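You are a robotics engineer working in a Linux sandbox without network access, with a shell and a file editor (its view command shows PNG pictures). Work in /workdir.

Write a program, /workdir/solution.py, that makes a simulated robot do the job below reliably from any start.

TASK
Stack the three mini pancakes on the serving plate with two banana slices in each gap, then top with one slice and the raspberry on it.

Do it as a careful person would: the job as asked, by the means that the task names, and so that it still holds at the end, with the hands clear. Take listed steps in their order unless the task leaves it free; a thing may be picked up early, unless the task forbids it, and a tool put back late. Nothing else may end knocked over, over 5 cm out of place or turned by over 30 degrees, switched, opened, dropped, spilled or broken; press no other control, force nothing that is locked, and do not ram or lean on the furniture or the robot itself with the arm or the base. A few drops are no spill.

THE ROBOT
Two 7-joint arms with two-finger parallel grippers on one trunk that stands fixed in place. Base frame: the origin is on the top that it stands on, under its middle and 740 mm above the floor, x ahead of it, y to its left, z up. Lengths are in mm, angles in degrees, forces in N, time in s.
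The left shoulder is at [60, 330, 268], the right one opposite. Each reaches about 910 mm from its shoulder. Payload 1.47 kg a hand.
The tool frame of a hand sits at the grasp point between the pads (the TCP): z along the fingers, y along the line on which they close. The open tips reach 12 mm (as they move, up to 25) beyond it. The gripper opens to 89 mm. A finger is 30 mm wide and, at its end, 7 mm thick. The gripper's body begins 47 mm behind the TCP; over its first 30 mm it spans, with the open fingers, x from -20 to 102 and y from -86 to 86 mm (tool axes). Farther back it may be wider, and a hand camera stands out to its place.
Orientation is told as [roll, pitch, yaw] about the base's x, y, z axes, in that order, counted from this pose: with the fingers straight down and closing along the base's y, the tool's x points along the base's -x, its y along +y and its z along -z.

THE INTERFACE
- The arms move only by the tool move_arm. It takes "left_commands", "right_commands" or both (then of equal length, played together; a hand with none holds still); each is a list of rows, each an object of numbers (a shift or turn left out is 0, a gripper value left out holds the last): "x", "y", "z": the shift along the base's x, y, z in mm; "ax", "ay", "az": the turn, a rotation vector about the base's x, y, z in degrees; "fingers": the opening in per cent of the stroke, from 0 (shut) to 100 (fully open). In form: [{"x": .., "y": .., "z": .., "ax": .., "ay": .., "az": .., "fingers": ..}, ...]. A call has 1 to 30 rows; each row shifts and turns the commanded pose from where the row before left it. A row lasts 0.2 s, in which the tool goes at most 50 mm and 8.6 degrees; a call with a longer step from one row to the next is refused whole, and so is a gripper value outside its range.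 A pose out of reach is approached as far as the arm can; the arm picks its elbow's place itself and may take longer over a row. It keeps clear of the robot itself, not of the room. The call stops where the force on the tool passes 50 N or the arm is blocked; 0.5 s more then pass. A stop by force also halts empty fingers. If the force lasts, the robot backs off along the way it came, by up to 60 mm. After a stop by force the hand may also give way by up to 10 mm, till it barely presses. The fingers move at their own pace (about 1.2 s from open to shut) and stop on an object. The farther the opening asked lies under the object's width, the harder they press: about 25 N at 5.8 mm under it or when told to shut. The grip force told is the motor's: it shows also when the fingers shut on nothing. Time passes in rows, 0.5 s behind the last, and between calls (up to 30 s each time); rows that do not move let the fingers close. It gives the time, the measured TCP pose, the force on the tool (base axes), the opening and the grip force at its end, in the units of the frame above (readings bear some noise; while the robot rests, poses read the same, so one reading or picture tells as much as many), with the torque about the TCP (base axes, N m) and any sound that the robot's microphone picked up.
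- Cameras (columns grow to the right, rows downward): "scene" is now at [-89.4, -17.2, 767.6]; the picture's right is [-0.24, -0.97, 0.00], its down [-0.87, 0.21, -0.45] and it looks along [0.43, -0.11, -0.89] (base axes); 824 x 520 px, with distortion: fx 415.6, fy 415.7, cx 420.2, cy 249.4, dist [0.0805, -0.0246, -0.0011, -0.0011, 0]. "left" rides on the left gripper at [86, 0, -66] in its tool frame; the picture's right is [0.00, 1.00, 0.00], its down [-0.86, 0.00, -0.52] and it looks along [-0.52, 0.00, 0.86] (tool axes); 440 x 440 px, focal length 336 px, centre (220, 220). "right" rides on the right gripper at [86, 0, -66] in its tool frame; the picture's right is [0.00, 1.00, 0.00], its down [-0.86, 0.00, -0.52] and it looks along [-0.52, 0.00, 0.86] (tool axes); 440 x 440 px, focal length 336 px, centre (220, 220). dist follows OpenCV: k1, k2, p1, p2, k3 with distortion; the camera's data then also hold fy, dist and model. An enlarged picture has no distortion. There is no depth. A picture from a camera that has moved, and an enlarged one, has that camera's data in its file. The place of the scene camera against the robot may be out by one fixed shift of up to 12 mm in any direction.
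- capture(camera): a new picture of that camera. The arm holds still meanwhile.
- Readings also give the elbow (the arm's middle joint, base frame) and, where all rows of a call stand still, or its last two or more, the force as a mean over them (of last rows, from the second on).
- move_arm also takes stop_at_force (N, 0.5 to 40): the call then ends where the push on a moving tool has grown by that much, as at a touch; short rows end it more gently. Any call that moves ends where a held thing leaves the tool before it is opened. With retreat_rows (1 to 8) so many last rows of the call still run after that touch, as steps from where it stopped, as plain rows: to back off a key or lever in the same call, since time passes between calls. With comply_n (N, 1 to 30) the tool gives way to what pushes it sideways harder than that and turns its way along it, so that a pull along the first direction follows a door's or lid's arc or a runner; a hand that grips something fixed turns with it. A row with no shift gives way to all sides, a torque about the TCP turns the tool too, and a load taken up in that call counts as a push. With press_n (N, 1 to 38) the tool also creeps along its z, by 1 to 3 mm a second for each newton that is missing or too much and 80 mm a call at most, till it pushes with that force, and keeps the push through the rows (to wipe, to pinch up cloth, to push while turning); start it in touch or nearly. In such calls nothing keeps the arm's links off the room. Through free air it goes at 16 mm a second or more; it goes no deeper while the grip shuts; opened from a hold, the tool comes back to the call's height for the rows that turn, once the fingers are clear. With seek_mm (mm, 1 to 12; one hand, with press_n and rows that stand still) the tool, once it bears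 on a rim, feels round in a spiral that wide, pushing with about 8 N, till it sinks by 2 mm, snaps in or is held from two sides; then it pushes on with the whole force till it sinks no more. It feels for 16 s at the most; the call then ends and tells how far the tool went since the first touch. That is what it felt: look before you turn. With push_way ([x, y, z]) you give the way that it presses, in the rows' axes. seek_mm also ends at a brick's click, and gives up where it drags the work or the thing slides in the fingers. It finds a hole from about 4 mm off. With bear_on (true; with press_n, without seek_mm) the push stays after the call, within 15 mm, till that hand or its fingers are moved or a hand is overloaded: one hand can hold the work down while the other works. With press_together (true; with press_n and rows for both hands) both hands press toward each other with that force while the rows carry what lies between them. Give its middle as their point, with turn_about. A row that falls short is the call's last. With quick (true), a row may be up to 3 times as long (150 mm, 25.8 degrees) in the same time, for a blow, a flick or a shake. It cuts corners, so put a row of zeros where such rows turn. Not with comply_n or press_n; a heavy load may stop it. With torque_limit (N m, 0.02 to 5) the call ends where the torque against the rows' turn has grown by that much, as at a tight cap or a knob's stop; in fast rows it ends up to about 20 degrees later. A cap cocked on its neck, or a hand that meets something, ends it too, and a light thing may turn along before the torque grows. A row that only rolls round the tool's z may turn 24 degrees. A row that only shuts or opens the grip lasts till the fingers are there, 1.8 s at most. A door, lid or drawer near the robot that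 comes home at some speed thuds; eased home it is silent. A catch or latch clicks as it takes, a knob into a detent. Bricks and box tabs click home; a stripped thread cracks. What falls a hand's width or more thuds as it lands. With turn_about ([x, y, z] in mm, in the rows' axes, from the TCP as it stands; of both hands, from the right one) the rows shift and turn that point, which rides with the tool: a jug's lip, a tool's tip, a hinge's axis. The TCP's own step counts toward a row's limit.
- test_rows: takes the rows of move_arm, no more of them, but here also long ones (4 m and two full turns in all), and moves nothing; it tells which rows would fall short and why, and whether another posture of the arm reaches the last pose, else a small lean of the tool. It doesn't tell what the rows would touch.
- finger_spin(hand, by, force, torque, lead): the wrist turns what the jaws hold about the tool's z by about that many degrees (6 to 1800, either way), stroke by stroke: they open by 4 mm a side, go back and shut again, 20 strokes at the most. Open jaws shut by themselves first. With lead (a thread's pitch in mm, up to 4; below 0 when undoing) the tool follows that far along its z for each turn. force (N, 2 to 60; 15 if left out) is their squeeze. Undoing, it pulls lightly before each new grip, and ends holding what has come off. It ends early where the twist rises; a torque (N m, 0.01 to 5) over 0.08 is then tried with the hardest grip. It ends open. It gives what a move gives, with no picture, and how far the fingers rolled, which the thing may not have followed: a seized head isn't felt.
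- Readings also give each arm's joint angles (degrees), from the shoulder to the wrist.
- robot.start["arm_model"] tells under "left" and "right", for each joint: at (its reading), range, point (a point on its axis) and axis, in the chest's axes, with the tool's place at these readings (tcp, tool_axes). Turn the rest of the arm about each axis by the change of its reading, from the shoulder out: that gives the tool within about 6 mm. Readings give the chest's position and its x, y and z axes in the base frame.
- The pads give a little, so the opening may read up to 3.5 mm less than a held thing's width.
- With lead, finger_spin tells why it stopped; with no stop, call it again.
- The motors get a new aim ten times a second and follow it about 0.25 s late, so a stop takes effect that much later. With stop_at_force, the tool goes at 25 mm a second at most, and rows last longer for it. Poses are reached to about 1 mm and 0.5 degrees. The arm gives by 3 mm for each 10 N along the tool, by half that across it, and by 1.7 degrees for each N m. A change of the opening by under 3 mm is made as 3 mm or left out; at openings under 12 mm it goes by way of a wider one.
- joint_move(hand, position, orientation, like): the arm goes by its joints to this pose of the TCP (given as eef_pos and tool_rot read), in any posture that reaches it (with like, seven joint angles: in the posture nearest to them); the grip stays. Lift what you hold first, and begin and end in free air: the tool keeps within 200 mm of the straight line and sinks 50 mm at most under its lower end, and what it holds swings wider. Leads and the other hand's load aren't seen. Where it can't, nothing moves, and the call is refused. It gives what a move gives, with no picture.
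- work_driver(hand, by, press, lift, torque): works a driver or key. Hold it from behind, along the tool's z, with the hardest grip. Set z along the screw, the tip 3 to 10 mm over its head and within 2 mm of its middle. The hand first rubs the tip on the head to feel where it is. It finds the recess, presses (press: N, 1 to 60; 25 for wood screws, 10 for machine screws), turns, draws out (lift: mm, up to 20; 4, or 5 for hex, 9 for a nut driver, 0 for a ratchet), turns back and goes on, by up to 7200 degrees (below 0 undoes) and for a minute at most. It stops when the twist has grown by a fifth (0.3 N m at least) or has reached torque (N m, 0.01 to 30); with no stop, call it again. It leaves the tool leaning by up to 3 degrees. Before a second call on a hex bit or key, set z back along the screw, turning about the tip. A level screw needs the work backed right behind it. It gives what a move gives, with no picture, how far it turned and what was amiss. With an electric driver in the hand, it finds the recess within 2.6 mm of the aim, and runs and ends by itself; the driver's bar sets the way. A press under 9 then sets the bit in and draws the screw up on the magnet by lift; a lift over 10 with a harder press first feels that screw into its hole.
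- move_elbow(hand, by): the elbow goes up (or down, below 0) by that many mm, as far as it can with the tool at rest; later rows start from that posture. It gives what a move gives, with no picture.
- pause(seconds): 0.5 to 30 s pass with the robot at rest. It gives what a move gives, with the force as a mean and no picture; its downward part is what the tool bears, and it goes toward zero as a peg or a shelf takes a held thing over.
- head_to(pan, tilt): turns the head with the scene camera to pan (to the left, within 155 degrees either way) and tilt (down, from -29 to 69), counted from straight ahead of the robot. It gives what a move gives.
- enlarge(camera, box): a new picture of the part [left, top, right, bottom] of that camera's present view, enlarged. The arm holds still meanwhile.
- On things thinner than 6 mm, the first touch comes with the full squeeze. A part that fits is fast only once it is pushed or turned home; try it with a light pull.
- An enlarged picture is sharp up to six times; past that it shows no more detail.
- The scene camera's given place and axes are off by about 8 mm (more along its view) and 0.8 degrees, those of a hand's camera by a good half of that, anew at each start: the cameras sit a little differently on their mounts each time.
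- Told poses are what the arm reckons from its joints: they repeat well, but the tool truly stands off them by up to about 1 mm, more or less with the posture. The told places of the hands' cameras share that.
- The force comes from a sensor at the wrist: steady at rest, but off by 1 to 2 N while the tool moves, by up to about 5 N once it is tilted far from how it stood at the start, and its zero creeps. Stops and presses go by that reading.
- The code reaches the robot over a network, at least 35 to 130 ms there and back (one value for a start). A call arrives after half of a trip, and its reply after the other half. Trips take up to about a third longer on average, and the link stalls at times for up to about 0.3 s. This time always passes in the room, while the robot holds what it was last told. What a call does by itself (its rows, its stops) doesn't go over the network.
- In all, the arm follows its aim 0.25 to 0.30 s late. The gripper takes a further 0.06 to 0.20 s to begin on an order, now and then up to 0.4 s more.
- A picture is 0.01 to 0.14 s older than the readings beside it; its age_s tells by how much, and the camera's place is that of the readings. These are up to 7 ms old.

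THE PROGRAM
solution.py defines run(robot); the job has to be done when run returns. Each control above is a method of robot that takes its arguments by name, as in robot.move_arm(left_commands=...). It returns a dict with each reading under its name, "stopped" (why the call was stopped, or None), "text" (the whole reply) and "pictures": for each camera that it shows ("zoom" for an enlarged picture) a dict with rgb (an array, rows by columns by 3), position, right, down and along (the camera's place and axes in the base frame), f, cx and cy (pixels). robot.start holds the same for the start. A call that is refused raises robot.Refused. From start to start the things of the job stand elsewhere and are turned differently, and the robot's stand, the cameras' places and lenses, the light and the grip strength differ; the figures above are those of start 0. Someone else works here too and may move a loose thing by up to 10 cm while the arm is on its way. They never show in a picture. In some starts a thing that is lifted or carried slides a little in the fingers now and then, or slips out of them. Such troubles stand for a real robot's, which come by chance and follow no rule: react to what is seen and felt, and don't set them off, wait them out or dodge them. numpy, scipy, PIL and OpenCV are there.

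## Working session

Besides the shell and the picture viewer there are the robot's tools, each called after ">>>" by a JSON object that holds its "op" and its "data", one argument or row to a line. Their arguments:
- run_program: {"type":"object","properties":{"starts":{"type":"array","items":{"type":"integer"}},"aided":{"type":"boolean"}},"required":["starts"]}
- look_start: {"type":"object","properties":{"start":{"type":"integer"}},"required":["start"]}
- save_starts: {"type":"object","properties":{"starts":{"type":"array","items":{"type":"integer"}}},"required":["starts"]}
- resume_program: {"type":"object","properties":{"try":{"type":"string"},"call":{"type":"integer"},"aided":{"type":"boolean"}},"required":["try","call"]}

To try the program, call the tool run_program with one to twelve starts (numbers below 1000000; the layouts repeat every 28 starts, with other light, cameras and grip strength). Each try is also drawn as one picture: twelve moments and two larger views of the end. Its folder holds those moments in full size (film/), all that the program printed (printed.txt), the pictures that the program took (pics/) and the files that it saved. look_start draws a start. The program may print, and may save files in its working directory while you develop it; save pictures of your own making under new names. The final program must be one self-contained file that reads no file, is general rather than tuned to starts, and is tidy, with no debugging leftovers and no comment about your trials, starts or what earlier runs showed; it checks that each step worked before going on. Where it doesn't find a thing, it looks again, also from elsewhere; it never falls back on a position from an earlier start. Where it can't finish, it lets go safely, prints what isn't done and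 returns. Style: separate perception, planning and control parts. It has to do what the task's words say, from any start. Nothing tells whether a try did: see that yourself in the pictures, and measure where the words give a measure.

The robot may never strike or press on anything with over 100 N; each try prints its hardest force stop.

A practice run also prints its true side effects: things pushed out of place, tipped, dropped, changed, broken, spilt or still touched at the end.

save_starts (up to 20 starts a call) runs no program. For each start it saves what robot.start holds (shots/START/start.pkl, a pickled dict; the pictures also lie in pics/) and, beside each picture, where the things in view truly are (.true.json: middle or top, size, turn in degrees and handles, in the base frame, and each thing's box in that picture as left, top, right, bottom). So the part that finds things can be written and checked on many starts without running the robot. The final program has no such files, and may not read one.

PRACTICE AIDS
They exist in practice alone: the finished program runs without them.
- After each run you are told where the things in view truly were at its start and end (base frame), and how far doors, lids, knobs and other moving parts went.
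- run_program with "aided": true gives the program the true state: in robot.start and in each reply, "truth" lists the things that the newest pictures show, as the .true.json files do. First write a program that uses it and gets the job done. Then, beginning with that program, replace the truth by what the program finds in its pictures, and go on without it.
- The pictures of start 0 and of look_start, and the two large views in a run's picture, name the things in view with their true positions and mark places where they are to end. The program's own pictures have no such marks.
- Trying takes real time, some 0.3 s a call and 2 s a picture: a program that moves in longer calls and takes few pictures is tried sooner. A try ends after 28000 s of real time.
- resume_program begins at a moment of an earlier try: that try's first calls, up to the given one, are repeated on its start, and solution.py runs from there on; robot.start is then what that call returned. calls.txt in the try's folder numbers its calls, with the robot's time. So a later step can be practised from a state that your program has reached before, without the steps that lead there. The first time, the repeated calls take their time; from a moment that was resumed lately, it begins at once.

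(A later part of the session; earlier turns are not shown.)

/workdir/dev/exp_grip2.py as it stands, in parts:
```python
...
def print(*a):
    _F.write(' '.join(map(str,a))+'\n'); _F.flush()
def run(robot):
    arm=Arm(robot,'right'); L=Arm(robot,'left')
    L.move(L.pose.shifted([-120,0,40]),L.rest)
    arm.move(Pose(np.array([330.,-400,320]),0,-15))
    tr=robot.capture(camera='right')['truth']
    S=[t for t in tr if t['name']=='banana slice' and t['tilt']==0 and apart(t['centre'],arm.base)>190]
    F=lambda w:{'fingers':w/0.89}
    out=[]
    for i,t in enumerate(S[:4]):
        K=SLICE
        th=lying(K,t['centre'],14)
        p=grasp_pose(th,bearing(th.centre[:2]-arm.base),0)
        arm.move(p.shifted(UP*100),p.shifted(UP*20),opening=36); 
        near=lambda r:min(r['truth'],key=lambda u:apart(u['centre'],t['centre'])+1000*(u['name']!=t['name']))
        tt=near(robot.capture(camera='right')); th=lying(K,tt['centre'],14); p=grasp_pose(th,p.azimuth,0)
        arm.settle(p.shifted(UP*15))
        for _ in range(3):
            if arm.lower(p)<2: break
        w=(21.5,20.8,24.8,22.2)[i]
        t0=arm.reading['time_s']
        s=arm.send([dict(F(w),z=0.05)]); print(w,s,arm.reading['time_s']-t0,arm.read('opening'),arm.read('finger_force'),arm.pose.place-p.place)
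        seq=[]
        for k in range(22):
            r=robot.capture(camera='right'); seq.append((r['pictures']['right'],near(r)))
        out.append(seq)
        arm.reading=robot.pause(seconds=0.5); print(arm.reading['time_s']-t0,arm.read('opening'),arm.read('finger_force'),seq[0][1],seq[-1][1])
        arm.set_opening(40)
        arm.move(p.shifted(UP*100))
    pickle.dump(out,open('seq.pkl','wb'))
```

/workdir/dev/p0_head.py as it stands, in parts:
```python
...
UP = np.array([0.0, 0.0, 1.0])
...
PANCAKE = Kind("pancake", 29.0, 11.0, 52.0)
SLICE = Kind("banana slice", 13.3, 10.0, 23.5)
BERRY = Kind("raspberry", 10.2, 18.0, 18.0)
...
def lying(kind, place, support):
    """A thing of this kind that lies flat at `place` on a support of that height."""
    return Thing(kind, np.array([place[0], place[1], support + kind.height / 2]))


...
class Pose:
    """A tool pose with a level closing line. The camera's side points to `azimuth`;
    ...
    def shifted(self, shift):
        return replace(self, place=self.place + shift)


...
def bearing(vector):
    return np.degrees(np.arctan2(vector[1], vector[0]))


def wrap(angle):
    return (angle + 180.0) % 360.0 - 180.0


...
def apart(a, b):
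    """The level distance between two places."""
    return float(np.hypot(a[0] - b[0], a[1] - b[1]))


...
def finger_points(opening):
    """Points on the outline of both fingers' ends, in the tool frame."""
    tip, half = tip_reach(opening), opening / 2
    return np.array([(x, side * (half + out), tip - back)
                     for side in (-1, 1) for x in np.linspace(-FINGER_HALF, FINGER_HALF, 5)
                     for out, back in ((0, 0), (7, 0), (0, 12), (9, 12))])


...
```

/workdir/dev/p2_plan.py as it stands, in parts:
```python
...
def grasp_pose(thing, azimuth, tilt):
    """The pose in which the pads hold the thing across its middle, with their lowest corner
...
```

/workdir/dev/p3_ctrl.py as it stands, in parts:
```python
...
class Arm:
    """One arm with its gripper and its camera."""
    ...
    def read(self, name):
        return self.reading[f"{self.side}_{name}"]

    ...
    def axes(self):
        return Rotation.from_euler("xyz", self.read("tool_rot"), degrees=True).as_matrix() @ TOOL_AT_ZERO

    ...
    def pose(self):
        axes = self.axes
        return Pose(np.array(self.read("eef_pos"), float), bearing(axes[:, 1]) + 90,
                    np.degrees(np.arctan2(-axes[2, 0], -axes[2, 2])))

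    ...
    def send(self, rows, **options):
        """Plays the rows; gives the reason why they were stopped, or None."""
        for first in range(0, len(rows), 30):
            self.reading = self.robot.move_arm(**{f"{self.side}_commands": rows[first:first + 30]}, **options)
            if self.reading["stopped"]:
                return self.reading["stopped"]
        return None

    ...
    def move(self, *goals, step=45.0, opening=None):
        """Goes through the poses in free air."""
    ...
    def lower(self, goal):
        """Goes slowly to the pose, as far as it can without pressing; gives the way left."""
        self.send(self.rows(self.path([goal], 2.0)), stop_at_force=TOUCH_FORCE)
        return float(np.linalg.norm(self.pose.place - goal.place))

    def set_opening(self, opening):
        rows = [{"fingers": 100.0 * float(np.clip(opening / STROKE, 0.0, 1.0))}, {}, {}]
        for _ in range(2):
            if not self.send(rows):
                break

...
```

View /workdir/view/b.png

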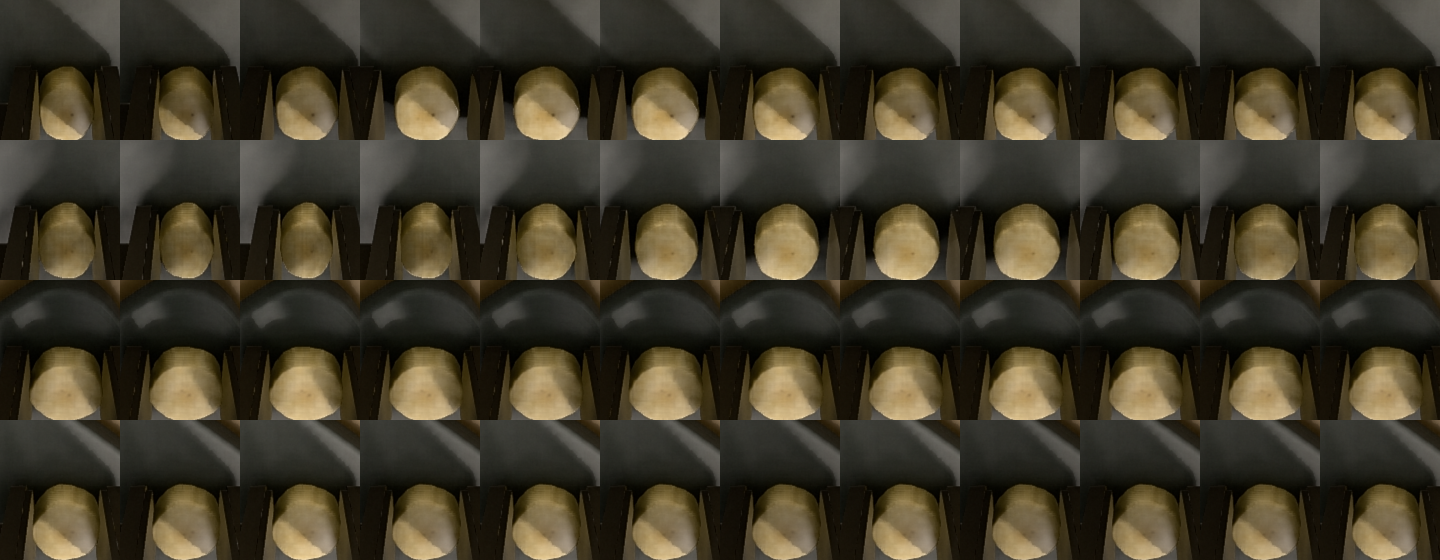

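```bash
cd /workdir && cat > dev/exp_grip3.py <<'EOF'
import json,os
class Mount: pass
def run(robot):
    F_=open('log.jsonl','w')
    rng=np.random.default_rng(int.from_bytes(os.urandom(4),'little'))
    arm=Arm(robot,'right'); L=Arm(robot,'left')
    L.move(L.pose.shifted([-120,0,40]),L.rest)
    arm.move(Pose(np.array([330.,-400,320]),0,-15))
    tr=robot.capture(camera='right')['truth']
    S=[t for t in tr if t['name']=='banana slice' and t['tilt']==0 and apart(t['centre'],arm.base)>190]
    F=lambda w:{'fingers':w/0.89}
    for i,t in enumerate(S[:5]):
      for turn in (-45,45):
        near=lambda r:min(r['truth'],key=lambda u:apart(u['centre'],t['centre'])+1000*(u['name']!=t['name']))
        th=lying(SLICE,t['centre'],14)
        p=grasp_pose(th,bearing(th.centre[:2]-arm.base)+turn,0)
        try:
            arm.move(arm.pose.shifted(UP*30),p.shifted(UP*60),p.shifted(UP*20),opening=40)
        except Setback: continue
        r=robot.capture(camera='right'); tt=near(r); th=lying(SLICE,tt['centre'],14); p=grasp_pose(th,p.azimuth,0)
        if tt['tilt'] or abs(tt['centre'][2]-19)>1: continue
        pts=finger_points(42)@p.axes.T+p.place
        if min([np.linalg.norm(pts[:,:2]-u['centre'][:2],axis=1).min()-u['size'][0]/2 for u in r['truth'] if u is not tt and u['size'][0]<200]+[99])<2: continue
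        arm.move(p.shifted(UP*15))
        for _ in range(3):
            if arm.lower(p)<2: break
        else: continue
        for rep in range(6):
            w0=float(rng.choice([41,38,35,32,30])); w=float(rng.choice([24,23,22,21,20])); gap=float(rng.choice([0,2.5])); off=rng.uniform(-1,1)
            q=p.shifted(UP*gap+p.axes[:,1]*off)
            arm.send([F(w0)]); arm.move(q)
            t0=arm.reading['time_s']; o0=arm.read('opening')
            s=arm.send([F(w)]); a=(arm.read('opening'),arm.read('finger_force')); dt=arm.reading['time_s']-t0
            arm.reading=robot.pause(seconds=0.5); b=(arm.read('opening'),arm.read('finger_force'))
            arm.reading=robot.pause(seconds=0.5); c=(arm.read('opening'),arm.read('finger_force'))
            ev=bool(s) or max(a[1],b[1],c[1])>8 or max(a[0],b[0],c[0])>26.5
            F_.write(json.dumps(dict(i=i,turn=turn,rep=rep,w0=w0,o0=o0,w=w,gap=gap,off=round(off,1),dt=round(dt,1),a=a,b=b,c=c,s=bool(s),ev=ev,rel=round(wrap(p.azimuth-tt['yaw'])),dz=round(arm.pose.place[2]-p.place[2],1),f=arm.read('force')))+'\n'); F_.flush()
            if ev: break
        arm.set_opening(40)
    arm.move(arm.pose.shifted(UP*30),arm.rest)
EOF
cat dev/p0_head.py dev/p2_plan.py dev/p3_ctrl.py dev/exp_grip3.py > solution.py
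```

```text
(no output)
```

>>> {"op": "run_program", "data": {
  "starts": [0,1,4,6,8,11,13,14,20,21],
  "aided": true
}}

```text
start 0: the program ran to its end; ended at 144 s after 92 calls; force stops 0; side effects: banana slice broken; banana slice broken; banana slice broken; picture: runs/013_start0/film.png
truly, at the start (base frame, mm): mini pancake middle [231.0, 299.0, 17.0], turned -166.0 degrees; mini pancake middle [185.0, -48.0, 20.0], turned -20.0 degrees; mini pancake middle [340.0, 224.0, 20.0], turned -108.0 degrees; banana slice middle [185.0, -489.0, 19.0], turned 24.0 degrees; banana slice middle [324.0, -374.0, 19.0], turned 0.0 degrees; banana slice middle [361.0, -539.0, 19.0], turned 9.0 degrees; banana slice middle [195.0, -396.0, 19.0], turned -13.0 degrees; banana slice middle [219.0, -536.0, 19.0], turned -164.0 degrees; raspberry middle [269.0, -468.0, 23.0], turned 123.0 degrees; serving plate middle [247.0, -198.0, 21.0], turned -90.0 degrees; recipe card middle [525.0, -78.0, 133.0], turned -91.0 degrees; plating board middle [271.0, -138.0, 7.0], turned -90.0 degrees
truly, at the end (base frame, mm): mini pancake middle [231.0, 299.0, 17.0], turned -166.0 degrees; mini pancake middle [185.0, -48.0, 20.0], turned -20.0 degrees; mini pancake middle [340.0, 224.0, 20.0], turned -108.0 degrees; banana slice middle [185.0, -489.0, 19.0], turned 24.0 degrees; banana slice middle [325.0, -376.0, 19.0], turned -1.0 degrees; banana slice middle [361.0, -539.0, 19.0], turned 10.0 degrees; banana slice middle [195.0, -396.0, 19.0], turned -13.0 degrees; banana slice middle [219.0, -536.0, 19.0], turned -164.0 degrees; raspberry middle [269.0, -468.0, 23.0], turned 123.0 degrees; serving plate middle [247.0, -198.0, 21.0], turned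 -90.0 degrees

start 1: the program ran to its end; ended at 385 s after 315 calls; force stops 0; side effects: none; picture: runs/013_start1/film.png
truly, at the start (base frame, mm): mini pancake middle [234.0, 175.0, 20.0], turned 112.0 degrees; mini pancake middle [372.0, 206.0, 20.0], turned -24.0 degrees; mini pancake middle [243.0, 281.0, 20.0], turned 20.0 degrees; banana slice middle [406.0, -539.0, 19.0], turned 63.0 degrees; banana slice middle [434.0, -454.0, 19.0], turned 31.0 degrees; banana slice middle [291.0, -519.0, 19.0], turned -134.0 degrees; banana slice middle [306.0, -439.0, 19.0], turned -61.0 degrees; banana slice middle [374.0, -415.0, 19.0], turned 45.0 degrees; raspberry middle [402.0, -338.0, 23.0], turned -113.0 degrees; serving plate middle [359.0, -129.0, 21.0], turned 7.0 degrees; recipe card middle [574.0, -119.0, 133.0], turned -90.0 degrees; plating board middle [329.0, -117.0, 7.0], turned -88.0 degrees
truly, at the end (base frame, mm): mini pancake middle [234.0, 175.0, 20.0], turned 112.0 degrees; mini pancake middle [372.0, 206.0, 20.0], turned -24.0 degrees; mini pancake middle [243.0, 281.0, 20.0], turned 20.0 degrees; banana slice middle [407.0, -540.0, 19.0], turned 64.0 degrees; banana slice middle [434.0, -454.0, 19.0], turned 30.0 degrees; banana slice middle [292.0, -518.0, 19.0], turned -138.0 degrees; banana slice middle [307.0, -440.0, 19.0], turned -63.0 degrees; banana slice middle [374.0, -415.0, 19.0], turned 47.0 degrees; raspberry middle [402.0, -338.0, 23.0], turned -113.0 degrees; serving plate middle [359.0, -129.0, 21.0], turned 7.0 degrees

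start 4: the program ran to its end; ended at 339 s after 277 calls; force stops 0; side effects: banana slice broken; picture: runs/013_start4/film.png
truly, at the start (base frame, mm): mini pancake middle [184.0, 82.0, 20.0], turned 87.0 degrees; mini pancake middle [331.0, 187.0, 20.0], turned 173.0 degrees; mini pancake middle [221.0, 242.0, 20.0], turned -79.0 degrees; banana slice middle [218.0, -573.0, 19.0], turned -102.0 degrees; banana slice middle [360.0, -589.0, 19.0], turned 8.0 degrees; banana slice middle [309.0, -505.0, 19.0], turned -84.0 degrees; raspberry middle [232.0, -490.0, 23.0], turned -45.0 degrees; serving plate middle [261.0, -148.0, 21.0], turned 48.0 degrees; recipe card middle [524.0, -247.0, 133.0], turned -89.0 degrees; plating board middle [266.0, -170.0, 7.0], turned -89.0 degrees
truly, at the end (base frame, mm): mini pancake middle [184.0, 82.0, 20.0], turned 87.0 degrees; mini pancake middle [331.0, 187.0, 20.0], turned 173.0 degrees; mini pancake middle [221.0, 242.0, 20.0], turned -79.0 degrees; banana slice middle [219.0, -572.0, 19.0], turned -102.0 degrees; banana slice middle [345.0, -443.0, 19.0], turned -180.0 degrees; banana slice middle [362.0, -590.0, 19.0], turned 4.0 degrees; banana slice middle [231.0, -448.0, 19.0], turned -91.0 degrees; banana slice middle [284.0, -436.0, 19.0], turned -81.0 degrees; raspberry middle [232.0, -490.0, 23.0], turned -45.0 degrees; serving plate middle [261.0, -148.0, 21.0], turned 48.0 degrees; recipe card middle [524.0, -247.0, 133.0], turned -89.0 degrees

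start 6: the program ran to its end; ended at 217 s after 175 calls; force stops 0; side effects: banana slice broken; banana slice broken; picture: runs/013_start6/film.png
truly, at the start (base frame, mm): mini pancake middle [189.0, 193.0, 20.0], turned -7.0 degrees; mini pancake middle [300.0, 184.0, 20.0], turned 75.0 degrees; mini pancake middle [272.0, 297.0, 20.0], turned -82.0 degrees; banana slice middle [216.0, 28.0, 19.0], turned 128.0 degrees; banana slice middle [327.0, -282.0, 19.0], turned 56.0 degrees; banana slice middle [209.0, -305.0, 19.0], turned 95.0 degrees; banana slice middle [377.0, -336.0, 19.0], turned -93.0 degrees; serving plate middle [245.0, -110.0, 21.0], turned -90.0 degrees; recipe card middle [508.0, -30.0, 133.0], turned -91.0 degrees; plating board middle [270.0, -50.0, 7.0], turned -90.0 degrees
truly, at the end (base frame, mm): mini pancake middle [189.0, 193.0, 20.0], turned -7.0 degrees; mini pancake middle [300.0, 184.0, 20.0], turned 75.0 degrees; mini pancake middle [272.0, 297.0, 20.0], turned -82.0 degrees; banana slice middle [218.0, 27.0, 19.0], turned 129.0 degrees; banana slice middle [326.0, -282.0, 19.0], turned 55.0 degrees; banana slice middle [192.0, -413.0, 19.0], turned 168.0 degrees; banana slice middle [209.0, -305.0, 19.0], turned 95.0 degrees; banana slice middle [377.0, -335.0, 19.0], turned -94.0 degrees; raspberry middle [288.0, -459.0, 23.0], turned -90.0 degrees; serving plate middle [245.0, -110.0, 21.0], turned -90.0 degrees

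start 8: the program ran to its end; ended at 308 s after 255 calls; force stops 0; side effects: none; picture: runs/013_start8/film.png
truly, at the start (base frame, mm): mini pancake middle [207.0, 79.0, 20.0], turned -81.0 degrees; mini pancake middle [362.0, 200.0, 20.0], turned -72.0 degrees; mini pancake middle [213.0, 241.0, 20.0], turned -57.0 degrees; banana slice middle [183.0, -502.0, 19.0], turned 170.0 degrees; banana slice middle [364.0, -421.0, 19.0], turned -129.0 degrees; banana slice middle [301.0, -449.0, 19.0], turned -44.0 degrees; banana slice middle [198.0, -457.0, 19.0], turned 154.0 degrees; banana slice middle [322.0, -367.0, 19.0], turned -68.0 degrees; raspberry middle [301.0, -504.0, 23.0], turned -122.0 degrees; serving plate middle [246.0, -110.0, 21.0], turned 44.0 degrees; recipe card middle [526.0, -86.0, 133.0], turned -90.0 degrees; plating board middle [279.0, -85.0, 7.0], turned -92.0 degrees
truly, at the end (base frame, mm): mini pancake middle [207.0, 79.0, 20.0], turned -81.0 degrees; mini pancake middle [362.0, 200.0, 20.0], turned -72.0 degrees; mini pancake middle [213.0, 241.0, 20.0], turned -57.0 degrees; banana slice middle [183.0, -500.0, 19.0], turned 171.0 degrees; banana slice middle [362.0, -420.0, 19.0], turned -133.0 degrees; banana slice middle [302.0, -449.0, 19.0], turned -43.0 degrees; banana slice middle [198.0, -457.0, 19.0], turned 154.0 degrees; banana slice middle [322.0, -368.0, 19.0], turned -71.0 degrees; raspberry middle [301.0, -504.0, 23.0], turned -122.0 degrees; serving plate middle [246.0, -110.0, 21.0], turned 44.0 degrees

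start 11: the program ran to its end; ended at 163 s after 125 calls; force stops 0; side effects: banana slice broken; banana slice broken; picture: runs/013_start11/film.png
truly, at the start (base frame, mm): mini pancake middle [219.0, 50.0, 20.0], turned -64.0 degrees; mini pancake middle [318.0, 274.0, 20.0], turned 147.0 degrees; mini pancake middle [226.0, 141.0, 20.0], turned 156.0 degrees; banana slice middle [198.0, -371.0, 19.0], turned 58.0 degrees; banana slice middle [366.0, -356.0, 19.0], turned 37.0 degrees; banana slice middle [209.0, -493.0, 19.0], turned -169.0 degrees; banana slice middle [281.0, -500.0, 19.0], turned 96.0 degrees; raspberry middle [319.0, -391.0, 23.0], turned 90.0 degrees; serving plate middle [317.0, -173.0, 21.0], turned -97.0 degrees; recipe card middle [526.0, -86.0, 133.0], turned -90.0 degrees; plating board middle [266.0, -80.0, 7.0], turned -90.0 degrees
truly, at the end (base frame, mm): mini pancake middle [219.0, 50.0, 20.0], turned -64.0 degrees; mini pancake middle [318.0, 274.0, 20.0], turned 147.0 degrees; mini pancake middle [226.0, 141.0, 20.0], turned 156.0 degrees; banana slice middle [198.0, -371.0, 19.0], turned 58.0 degrees; banana slice middle [365.0, -355.0, 19.0], turned 37.0 degrees; banana slice middle [209.0, -494.0, 19.0], turned -165.0 degrees; banana slice middle [280.0, -500.0, 19.0], turned 97.0 degrees; banana slice middle [192.0, -422.0, 19.0], turned 131.0 degrees; raspberry middle [319.0, -391.0, 23.0], turned 90.0 degrees; serving plate middle [317.0, -173.0, 21.0], turned -97.0 degrees

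start 13: the program ran to its end; ended at 336 s after 265 calls; force stops 0; side effects: none; picture: runs/013_start13/film.png
truly, at the start (base frame, mm): mini pancake middle [219.0, -41.0, 20.0], turned -77.0 degrees; mini pancake middle [200.0, 89.0, 20.0], turned -88.0 degrees; mini pancake middle [234.0, 288.0, 20.0], turned -166.0 degrees; banana slice middle [259.0, -533.0, 19.0], turned -17.0 degrees; banana slice middle [341.0, -341.0, 19.0], turned 92.0 degrees; banana slice middle [205.0, -513.0, 19.0], turned 123.0 degrees; banana slice middle [213.0, -308.0, 19.0], turned -151.0 degrees; banana slice middle [348.0, -475.0, 19.0], turned -11.0 degrees; raspberry middle [307.0, -384.0, 23.0], turned -82.0 degrees; serving plate middle [245.0, -178.0, 21.0], turned -88.0 degrees; recipe card middle [526.0, -44.0, 133.0], turned -91.0 degrees; plating board middle [268.0, -117.0, 7.0], turned -88.0 degrees
truly, at the end (base frame, mm): mini pancake middle [219.0, -41.0, 20.0], turned -77.0 degrees; mini pancake middle [200.0, 89.0, 20.0], turned -88.0 degrees; mini pancake middle [234.0, 288.0, 20.0], turned -166.0 degrees; banana slice middle [260.0, -534.0, 19.0], turned -19.0 degrees; banana slice middle [341.0, -340.0, 19.0], turned 96.0 degrees; banana slice middle [204.0, -513.0, 19.0], turned 119.0 degrees; banana slice middle [213.0, -308.0, 19.0], turned -151.0 degrees; banana slice middle [348.0, -474.0, 19.0], turned -15.0 degrees; raspberry middle [307.0, -384.0, 23.0], turned -82.0 degrees; serving plate middle [245.0, -178.0, 21.0], turned -88.0 degrees

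start 14: the program ran to its end; ended at 166 s after 125 calls; force stops 0; side effects: none; picture: runs/013_start14/film.png
truly, at the start (base frame, mm): mini pancake middle [207.0, 16.0, 20.0], turned -169.0 degrees; mini pancake middle [223.0, 182.0, 20.0], turned 3.0 degrees; mini pancake middle [259.0, 307.0, 20.0], turned 128.0 degrees; banana slice middle [193.0, -274.0, 19.0], turned -156.0 degrees; banana slice middle [354.0, -298.0, 19.0], turned 90.0 degrees; banana slice middle [363.0, -399.0, 19.0], turned 73.0 degrees; banana slice middle [231.0, -330.0, 19.0], turned -13.0 degrees; raspberry middle [290.0, -283.0, 23.0], turned -41.0 degrees; serving plate middle [246.0, -122.0, 21.0], turned -91.0 degrees; recipe card middle [516.0, -11.0, 133.0], turned -89.0 degrees; plating board middle [271.0, -62.0, 7.0], turned -91.0 degrees
truly, at the end (base frame, mm): mini pancake middle [207.0, 16.0, 20.0], turned -169.0 degrees; mini pancake middle [223.0, 182.0, 20.0], turned 3.0 degrees; mini pancake middle [259.0, 307.0, 20.0], turned 128.0 degrees; banana slice middle [193.0, -274.0, 19.0], turned -156.0 degrees; banana slice middle [355.0, -298.0, 19.0], turned 90.0 degrees; banana slice middle [183.0, -413.0, 19.0], turned -32.0 degrees; banana slice middle [363.0, -397.0, 19.0], turned 68.0 degrees; banana slice middle [231.0, -330.0, 19.0], turned -13.0 degrees; raspberry middle [290.0, -283.0, 23.0], turned -41.0 degrees; serving plate middle [246.0, -122.0, 21.0], turned -91.0 degrees

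start 20: the program ran to its end; ended at 388 s after 325 calls; force stops 0; side effects: none; picture: runs/013_start20/film.png
truly, at the start (base frame, mm): mini pancake middle [217.0, 36.0, 20.0], turned -104.0 degrees; mini pancake middle [335.0, 182.0, 20.0], turned -81.0 degrees; mini pancake middle [221.0, 331.0, 20.0], turned 121.0 degrees; banana slice middle [347.0, -409.0, 19.0], turned 118.0 degrees; banana slice middle [198.0, -498.0, 19.0], turned 167.0 degrees; banana slice middle [284.0, -377.0, 19.0], turned 129.0 degrees; banana slice middle [360.0, -357.0, 19.0], turned 114.0 degrees; banana slice middle [297.0, -505.0, 19.0], turned -105.0 degrees; serving plate middle [244.0, -151.0, 21.0], turned -93.0 degrees; recipe card middle [526.0, -86.0, 133.0], turned -90.0 degrees; plating board middle [271.0, -92.0, 7.0], turned -93.0 degrees
truly, at the end (base frame, mm): mini pancake middle [217.0, 36.0, 20.0], turned -104.0 degrees; mini pancake middle [335.0, 182.0, 20.0], turned -81.0 degrees; mini pancake middle [221.0, 331.0, 20.0], turned 121.0 degrees; banana slice middle [348.0, -409.0, 19.0], turned 120.0 degrees; banana slice middle [198.0, -498.0, 19.0], turned 171.0 degrees; banana slice middle [285.0, -379.0, 19.0], turned 123.0 degrees; banana slice middle [361.0, -355.0, 19.0], turned 112.0 degrees; banana slice middle [297.0, -506.0, 19.0], turned -101.0 degrees; raspberry middle [272.0, -447.0, 23.0], turned -70.0 degrees; serving plate middle [244.0, -151.0, 21.0], turned -93.0 degrees

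start 21: the program ran to its end; ended at 430 s after 345 calls; force stops 0; side effects: none; picture: runs/013_start21/film.png
truly, at the start (base frame, mm): mini pancake middle [274.0, 167.0, 20.0], turned -29.0 degrees; mini pancake middle [342.0, 268.0, 20.0], turned 164.0 degrees; mini pancake middle [432.0, 135.0, 20.0], turned 121.0 degrees; banana slice middle [437.0, -471.0, 19.0], turned 122.0 degrees; banana slice middle [367.0, -392.0, 19.0], turned 157.0 degrees; banana slice middle [383.0, -549.0, 19.0], turned 12.0 degrees; banana slice middle [260.0, -496.0, 19.0], turned -33.0 degrees; banana slice middle [268.0, -556.0, 19.0], turned -73.0 degrees; raspberry middle [434.0, -424.0, 23.0], turned 76.0 degrees; serving plate middle [339.0, -135.0, 21.0], turned 115.0 degrees; recipe card middle [576.0, -136.0, 133.0], turned -90.0 degrees; plating board middle [333.0, -132.0, 7.0], turned -90.0 degrees
truly, at the end (base frame, mm): mini pancake middle [274.0, 167.0, 20.0], turned -29.0 degrees; mini pancake middle [342.0, 268.0, 20.0], turned 164.0 degrees; mini pancake middle [432.0, 135.0, 20.0], turned 121.0 degrees; banana slice middle [437.0, -471.0, 19.0], turned 114.0 degrees; banana slice middle [367.0, -392.0, 19.0], turned 160.0 degrees; banana slice middle [382.0, -550.0, 19.0], turned 11.0 degrees; banana slice middle [261.0, -498.0, 19.0], turned -31.0 degrees; banana slice middle [269.0, -555.0, 19.0], turned -74.0 degrees; raspberry middle [434.0, -424.0, 23.0], turned 76.0 degrees; serving plate middle [339.0, -135.0, 21.0], turned 115.0 degrees
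```

```bash
cd /workdir && cat > dev/an3.py <<'EOF'
import json,glob,sys,numpy as np
from collections import defaultdict
for d in sorted(glob.glob(f'runs/{sys.argv[1]}_*'),key=lambda s:int(s.split('start')[1].split('_')[0])):
    R=[json.loads(l) for l in open(d+'/log.jsonl')]
    print(d,len(R),'events',sum(r['ev'] for r in R))
    g=defaultdict(list)
    for r in R: g[r['w']].append(r)
    print('   ',' | '.join(f"{w:.0f}: {sum(r['ev'] for r in v)}/{len(v)} {np.mean([r['c'][0] for r in v if not r['ev']] or [0]):.1f}/{np.mean([r['c'][1] for r in v if not r['ev']] or [0]):.1f}" for w,v in sorted(g.items())))
    for r in R:
        if r['ev']: print('      EV',{k:r[k] for k in('i','rep','w0','w','gap','dt','a','b','c','s','rel')})
EOF
python3 dev/an3.py 013 | tr -d "'"
```

```text
runs/013_start0 9 events 6
    20: 1/3 21.8/6.0 | 21: 3/3 0.0/0.0 | 22: 0/1 23.2/3.0 | 23: 2/2 0.0/0.0
      EV {i: 1, rep: 2, w0: 32.0, w: 21.0, gap: 0.0, dt: 1.2, a: [21.3, 14.0], b: [22.4, 4.0], c: [21.6, 1.4], s: False, rel: -54}
      EV {i: 1, rep: 0, w0: 38.0, w: 20.0, gap: 0.0, dt: 2.5, a: [21.6, 3.1], b: [23.2, 0.0], c: [20.8, 1.3], s: True, rel: 36}
      EV {i: 2, rep: 0, w0: 35.0, w: 23.0, gap: 0.0, dt: 2.0, a: [24.3, 3.4], b: [25.9, 0.1], c: [23.2, 1.0], s: True, rel: -89}
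      EV {i: 2, rep: 0, w0: 41.0, w: 21.0, gap: 2.5, dt: 2.1, a: [20.8, 0.1], b: [21.6, 1.6], c: [21.6, 1.1], s: True, rel: 1}
      EV {i: 3, rep: 1, w0: 38.0, w: 23.0, gap: 2.5, dt: 2.0, a: [22.7, 0.1], b: [23.5, 1.0], c: [23.5, 0.8], s: True, rel: 67}
      EV {i: 3, rep: 0, w0: 32.0, w: 21.0, gap: 2.5, dt: 1.5, a: [20.5, 17.1], b: [27.5, 0.6], c: [21.3, 1.2], s: False, rel: 158}
runs/013_start1 52 events 2
    20: 0/6 22.4/5.2 | 21: 0/8 22.8/4.0 | 22: 1/13 23.4/2.8 | 23: 0/12 24.0/2.2 | 24: 1/13 24.8/1.5
      EV {i: 0, rep: 0, w0: 35.0, w: 24.0, gap: 2.5, dt: 1.9, a: [25.3, 2.2], b: [22.7, 14.7], c: [25.0, 0.9], s: True, rel: -139}
      EV {i: 4, rep: 2, w0: 30.0, w: 22.0, gap: 0.0, dt: 2.2, a: [29.1, 0.1], b: [23.0, 1.8], c: [22.1, 10.7], s: False, rel: -105}
runs/013_start4 45 events 6
    20: 2/10 22.1/5.9 | 21: 0/8 22.5/4.6 | 22: 1/6 23.0/3.4 | 23: 0/9 23.6/2.4 | 24: 3/12 24.4/1.8
      EV {i: 0, rep: 3, w0: 32.0, w: 24.0, gap: 2.5, dt: 1.7, a: [24.3, 0.1], b: [24.3, 0.0], c: [24.3, 0.0], s: True, rel: 0}
      EV {i: 0, rep: 2, w0: 32.0, w: 20.0, gap: 2.5, dt: 1.7, a: [22.0, 9.0], b: [22.0, 5.8], c: [22.0, 5.4], s: False, rel: 90}
      EV {i: 1, rep: 4, w0: 41.0, w: 22.0, gap: 0.0, dt: 1.8, a: [21.3, 18.1], b: [22.0, 0.2], c: [22.0, 0.6], s: False, rel: 116}
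      EV {i: 2, rep: 5, w0: 38.0, w: 24.0, gap: 2.5, dt: 1.2, a: [22.8, 12.1], b: [24.3, 0.9], c: [24.3, 0.4], s: False, rel: -94}
      EV {i: 2, rep: 4, w0: 41.0, w: 20.0, gap: 0.0, dt: 1.8, a: [21.7, 8.4], b: [21.7, 4.6], c: [21.7, 5.0], s: False, rel: -6}
      EV {i: 3, rep: 3, w0: 41.0, w: 24.0, gap: 2.5, dt: 2.0, a: [26.0, 3.9], b: [23.9, 1.3], c: [23.9, 2.4], s: True, rel: 12}
runs/013_start6 28 events 3
    20: 0/3 21.7/4.7 | 21: 0/5 22.2/3.7 | 22: 1/5 23.2/3.0 | 23: 1/11 23.8/1.7 | 24: 1/4 24.3/1.4
      EV {i: 0, rep: 4, w0: 32.0, w: 23.0, gap: 0.0, dt: 1.7, a: [24.0, 3.7], b: [29.7, 0.0], c: [23.1, 1.0], s: False, rel: -18}
      EV {i: 1, rep: 0, w0: 35.0, w: 24.0, gap: 0.0, dt: 2.1, a: [24.9, 1.5], b: [30.0, 1.3], c: [24.9, 1.1], s: False, rel: -91}
      EV {i: 1, rep: 3, w0: 30.0, w: 22.0, gap: 0.0, dt: 1.9, a: [22.5, 0.1], b: [22.5, 0.0], c: [22.5, 0.0], s: True, rel: -1}
runs/013_start8 42 events 3
    20: 0/5 22.2/5.4 | 21: 0/9 22.8/4.3 | 22: 1/13 23.3/3.1 | 23: 0/9 23.9/2.2 | 24: 2/6 24.6/1.6
      EV {i: 1, rep: 4, w0: 35.0, w: 24.0, gap: 2.5, dt: 2.3, a: [24.5, 0.0], b: [24.5, 0.0], c: [24.5, 0.2], s: True, rel: 67}
      EV {i: 3, rep: 2, w0: 32.0, w: 22.0, gap: 2.5, dt: 1.8, a: [22.3, 12.0], b: [28.5, 0.8], c: [22.3, 1.5], s: False, rel: 15}
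      EV {i: 3, rep: 3, w0: 38.0, w: 24.0, gap: 2.5, dt: 2.0, a: [25.1, 2.4], b: [24.5, 1.1], c: [24.5, 1.6], s: True, rel: 104}
runs/013_start11 18 events 4
    20: 0/3 21.9/6.1 | 21: 1/4 22.4/4.2 | 22: 1/4 23.2/3.9 | 23: 1/2 23.5/3.6 | 24: 1/5 24.0/2.0
      EV {i: 0, rep: 0, w0: 35.0, w: 21.0, gap: 2.5, dt: 1.2, a: [21.1, 13.3], b: [21.6, 2.0], c: [21.6, 1.6], s: False, rel: 5}
      EV {i: 1, rep: 2, w0: 32.0, w: 22.0, gap: 0.0, dt: 1.2, a: [22.8, 8.8], b: [23.3, 1.1], c: [22.3, 1.0], s: False, rel: 162}
      EV {i: 2, rep: 0, w0: 30.0, w: 23.0, gap: 2.5, dt: 1.6, a: [30.7, 0.8], b: [23.3, 0.7], c: [23.3, 2.0], s: True, rel: -179}
      EV {i: 2, rep: 0, w0: 41.0, w: 24.0, gap: 2.5, dt: 2.0, a: [25.7, 3.8], b: [24.7, 1.4], c: [24.7, 1.6], s: True, rel: -90}
runs/013_start13 44 events 1
    20: 0/6 22.3/4.4 | 21: 0/17 22.8/3.5 | 22: 0/8 23.2/2.6 | 23: 0/5 23.7/1.5 | 24: 1/8 24.7/1.5
      EV {i: 3, rep: 1, w0: 38.0, w: 24.0, gap: 2.5, dt: 1.3, a: [25.2, 1.6], b: [31.3, 0.9], c: [24.9, 2.0], s: False, rel: -61}
runs/013_start14 20 events 2
    20: 0/5 22.4/5.8 | 21: 0/3 22.9/4.6 | 22: 0/2 23.2/3.8 | 23: 2/6 24.1/2.3 | 24: 0/4 24.8/1.7
      EV {i: 0, rep: 1, w0: 35.0, w: 23.0, gap: 0.0, dt: 2.4, a: [25.3, 4.4], b: [32.4, 0.5], c: [23.7, 1.9], s: True, rel: -40}
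      EV {i: 1, rep: 5, w0: 41.0, w: 23.0, gap: 0.0, dt: 1.8, a: [26.9, 0.0], b: [19.6, 16.6], c: [23.2, 1.1], s: False, rel: -42}
runs/013_start20 54 events 4
    20: 0/7 22.1/3.9 | 21: 0/11 22.5/3.6 | 22: 0/9 23.1/2.7 | 23: 0/12 23.8/1.7 | 24: 4/15 24.6/1.3
      EV {i: 0, rep: 3, w0: 30.0, w: 24.0, gap: 0.0, dt: 1.0, a: [24.8, 1.2], b: [22.0, 15.2], c: [25.2, 1.7], s: False, rel: -90}
      EV {i: 1, rep: 4, w0: 38.0, w: 24.0, gap: 0.0, dt: 1.2, a: [24.8, 1.4], b: [26.6, 1.2], c: [24.8, 1.0], s: False, rel: 97}
      EV {i: 1, rep: 5, w0: 41.0, w: 24.0, gap: 0.0, dt: 1.9, a: [21.2, 15.4], b: [24.8, 0.8], c: [24.8, 0.6], s: False, rel: -172}
      EV {i: 4, rep: 2, w0: 32.0, w: 24.0, gap: 0.0, dt: 1.7, a: [22.3, 15.6], b: [24.8, 0.5], c: [24.5, 0.2], s: False, rel: 24}
runs/013_start21 58 events 1
    20: 0/13 22.4/4.9 | 21: 0/13 22.8/4.0 | 22: 0/8 23.2/2.7 | 23: 0/9 24.1/2.2 | 24: 1/15 24.5/1.4
      EV {i: 1, rep: 3, w0: 35.0, w: 24.0, gap: 2.5, dt: 1.9, a: [30.7, 1.2], b: [33.5, 0.0], c: [23.9, 1.5], s: True, rel: 147}
```

```bash
cd /workdir && python3 - <<'EOF'
s=open('dev/exp_grip2.py').read()
s=s.replace("opening=36)","opening=52)").replace("w=(21.5,20.8,24.8,22.2)[i]","w=(21,21,20,19)[i]; arm.move(p.shifted(UP*2))").replace("z=0.05","z=-2").replace("range(22)","range(20)")
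s=s.replace("seq[0][1],seq[-1][1])","seq[0][1]['centre'],seq[-1][1]['centre'])")
open('dev/exp_grip2.py','w').write(s)
EOF
cat dev/p0_head.py dev/p2_plan.py dev/p3_ctrl.py dev/exp_grip2.py > solution.py
```

```text
(no output)
```

>>> {"op": "run_program", "data": {
  "starts": [0],
  "aided": true
}}

```text
start 0: the program ran to its end; ended at 76 s after 125 calls; force stops 0; side effects: banana slice broken; picture: runs/014_start0/film.png
truly, at the start (base frame, mm): mini pancake middle [231.0, 299.0, 17.0], turned -166.0 degrees; mini pancake middle [185.0, -48.0, 20.0], turned -20.0 degrees; mini pancake middle [340.0, 224.0, 20.0], turned -108.0 degrees; banana slice middle [185.0, -489.0, 19.0], turned 24.0 degrees; banana slice middle [324.0, -374.0, 19.0], turned 0.0 degrees; banana slice middle [361.0, -539.0, 19.0], turned 9.0 degrees; banana slice middle [195.0, -396.0, 19.0], turned -13.0 degrees; banana slice middle [219.0, -536.0, 19.0], turned -164.0 degrees; raspberry middle [269.0, -468.0, 23.0], turned 123.0 degrees; serving plate middle [247.0, -198.0, 21.0], turned -90.0 degrees; recipe card middle [525.0, -78.0, 133.0], turned -91.0 degrees; plating board middle [271.0, -138.0, 7.0], turned -90.0 degrees
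truly, at the end (base frame, mm): mini pancake middle [231.0, 299.0, 17.0], turned -166.0 degrees; mini pancake middle [185.0, -48.0, 20.0], turned -20.0 degrees; mini pancake middle [340.0, 224.0, 20.0], turned -108.0 degrees; banana slice middle [186.0, -490.0, 19.0], turned 21.0 degrees; banana slice middle [324.0, -373.0, 19.0], turned -1.0 degrees; banana slice middle [361.0, -539.0, 19.0], turned 9.0 degrees; banana slice middle [219.0, -537.0, 19.0], turned -162.0 degrees; raspberry middle [269.0, -468.0, 23.0], turned 123.0 degrees; serving plate middle [247.0, -198.0, 21.0], turned -90.0 degrees; plating board middle [271.0, -138.0, 7.0], turned -90.0 degrees
```

```bash
cd /workdir && cat runs/014_start0/log.txt | cut -c1-300; python3 -c "
import pickle,numpy as np,cv2
o=pickle.load(open('runs/014_start0/seq.pkl','rb'))
rows=[]
for seq in o:
    rows.append(np.vstack([(255*(p['rgb'][268:300,130:310]/255.)**0.5).astype(np.uint8) for p,_ in seq]))
im=np.hstack(rows)
cv2.imwrite('view/b.png',cv2.resize(im,None,fx=2,fy=1.5)[...,::-1])
"
```

```text
21 None 1.5 20.8 16.0 [-0.4        -0.5         0.46879302]
4.699999999999999 21.3 0.7 [185.0, -490.0, 19.0] [186.0, -490.0, 19.0]
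21 None 1.4000000000000057 21.9 4.2 [0.6        0.4        0.26879302]
4.600000000000001 30.5 0.3 [325.0, -374.0, 19.0] [325.0, -374.0, 19.0]
20 None 1.3999999999999986 21.9 5.3 [ 0.3        -0.1         0.26879302]
4.600000000000001 21.9 5.0 [361.0, -539.0, 19.0] [361.0, -539.0, 19.0]
19 None 1.4000000000000057 21.3 6.3 [-0.7         0.          0.36879302]
4.6000000000000085 20.5 4.8 [219.0, -537.0, 19.0] [219.0, -537.0, 19.0]
```

View /workdir/view/b.png

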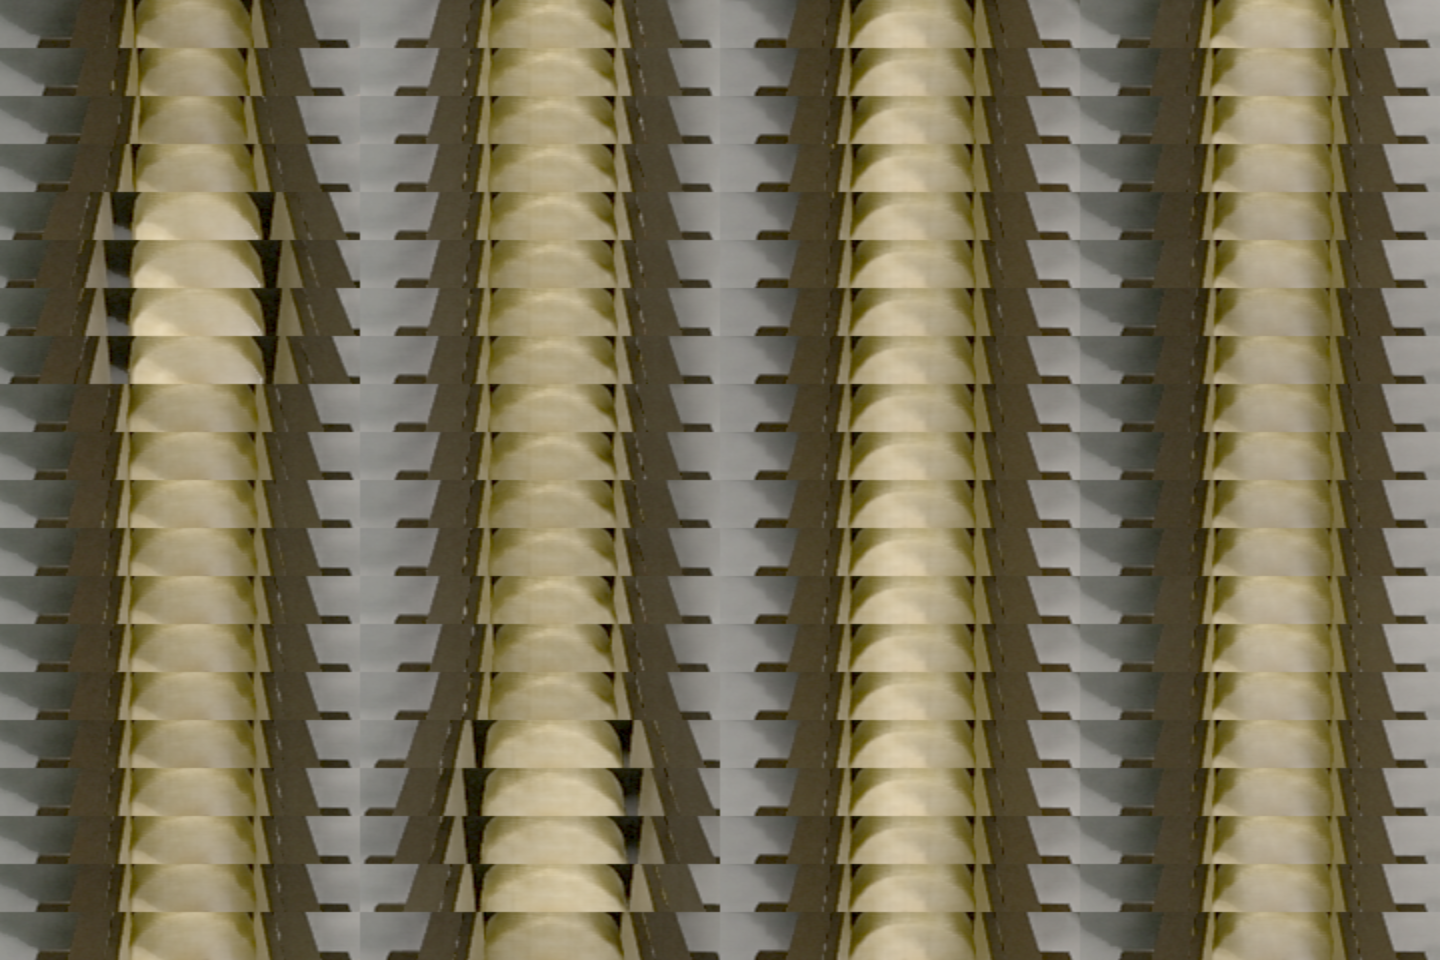

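```bash
cd /workdir && cat > dev/exp_grip3.py <<'EOF'
import json,os
class Mount: pass
KN={'mini pancake':PANCAKE,'banana slice':SLICE,'raspberry':BERRY}
ASK={PANCAKE:[47,44],SLICE:[20,19.3,18.6],BERRY:[15.5,14.5,13.5]}
def run(robot):
    F_=open('log.jsonl','w')
    rng=np.random.default_rng(int.from_bytes(os.urandom(4),'little'))
    R=Arm(robot,'right'); L=Arm(robot,'left')
    L.move(L.pose.shifted([-120,0,40]),L.rest)
    F=lambda w:{'fingers':w/0.89}
    for arm,y,names,n in ((R,-400,('banana slice','raspberry'),6),(L,200,('mini pancake',),2)):
      arm.move(Pose(np.array([330.,y,320]),0,-15))
      tr=robot.capture(camera=arm.side)['truth']
      S=[t for t in tr if t['name'] in names and t['tilt']==0 and 480>apart(t['centre'],arm.base)>180 and t['centre'][2]>15]
      for i,t in enumerate(S[:n]):
        K=KN[t['name']]; wide=2*K.radius+12; w=float(rng.choice(ASK[K]))
        for turn in (0,-45,45):
          near=lambda r:min(r['truth'],key=lambda u:apart(u['centre'],t['centre'])+1000*(u['name']!=t['name']))
          th=lying(K,t['centre'],14)
          p=grasp_pose(th,bearing(th.centre[:2]-arm.base)+turn,0)
          try:
              arm.move(arm.pose.shifted(UP*30),p.shifted(UP*60),p.shifted(UP*25),opening=wide)
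          except Setback: continue
          r=robot.capture(camera=arm.side); tt=near(r); th=lying(K,tt['centre'],14); p=grasp_pose(th,p.azimuth,0)
          if K is PANCAKE: p=p.shifted(UP*1.5)
          if tt['tilt'] or tt['centre'][2]<15: continue
          pts=finger_points(wide+2)@p.axes.T+p.place
          if min([np.linalg.norm(pts[:,:2]-u['centre'][:2],axis=1).min()-u['size'][0]/2 for u in r['truth'] if u is not tt and u['size'][0]<200]+[99])<2: continue
          arm.move(p.shifted(UP*20))
          for _ in range(3):
              if arm.lower(p)<2: break
          else: continue
          for rep in range(5):
            off=rng.uniform(-1,1)
            q=p.shifted(p.axes[:,1]*off)
            arm.send([F(wide)]); arm.move(q)
            t0=arm.reading['time_s']; o0=arm.read('opening')
            s=arm.send([F(w)]); a=(arm.read('opening'),arm.read('finger_force')); dt=arm.reading['time_s']-t0
            arm.reading=robot.pause(seconds=0.5); b=(arm.read('opening'),arm.read('finger_force'))
            arm.reading=robot.pause(seconds=1.5); c=(arm.read('opening'),arm.read('finger_force'))
            ev=bool(s) or max(a[1],b[1],c[1])>10 or max(a[0],b[0],c[0])>w+4.5 or min(a[1],b[1],c[1])<2
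            F_.write(json.dumps(dict(k=K.name[:3],i=i,turn=turn,rep=rep,w0=wide,w=w,gap=0,dt=round(dt,1),a=a,b=b,c=c,s=bool(s),ev=ev,rel=round(wrap(p.azimuth-tt['yaw']))))+'\n'); F_.flush()
            if ev: break
          arm.set_opening(wide)
          break
      arm.move(arm.pose.shifted(UP*30),arm.rest)
EOF
cat dev/p0_head.py dev/p2_plan.py dev/p3_ctrl.py dev/exp_grip3.py > solution.py
```

```text
(no output)
```

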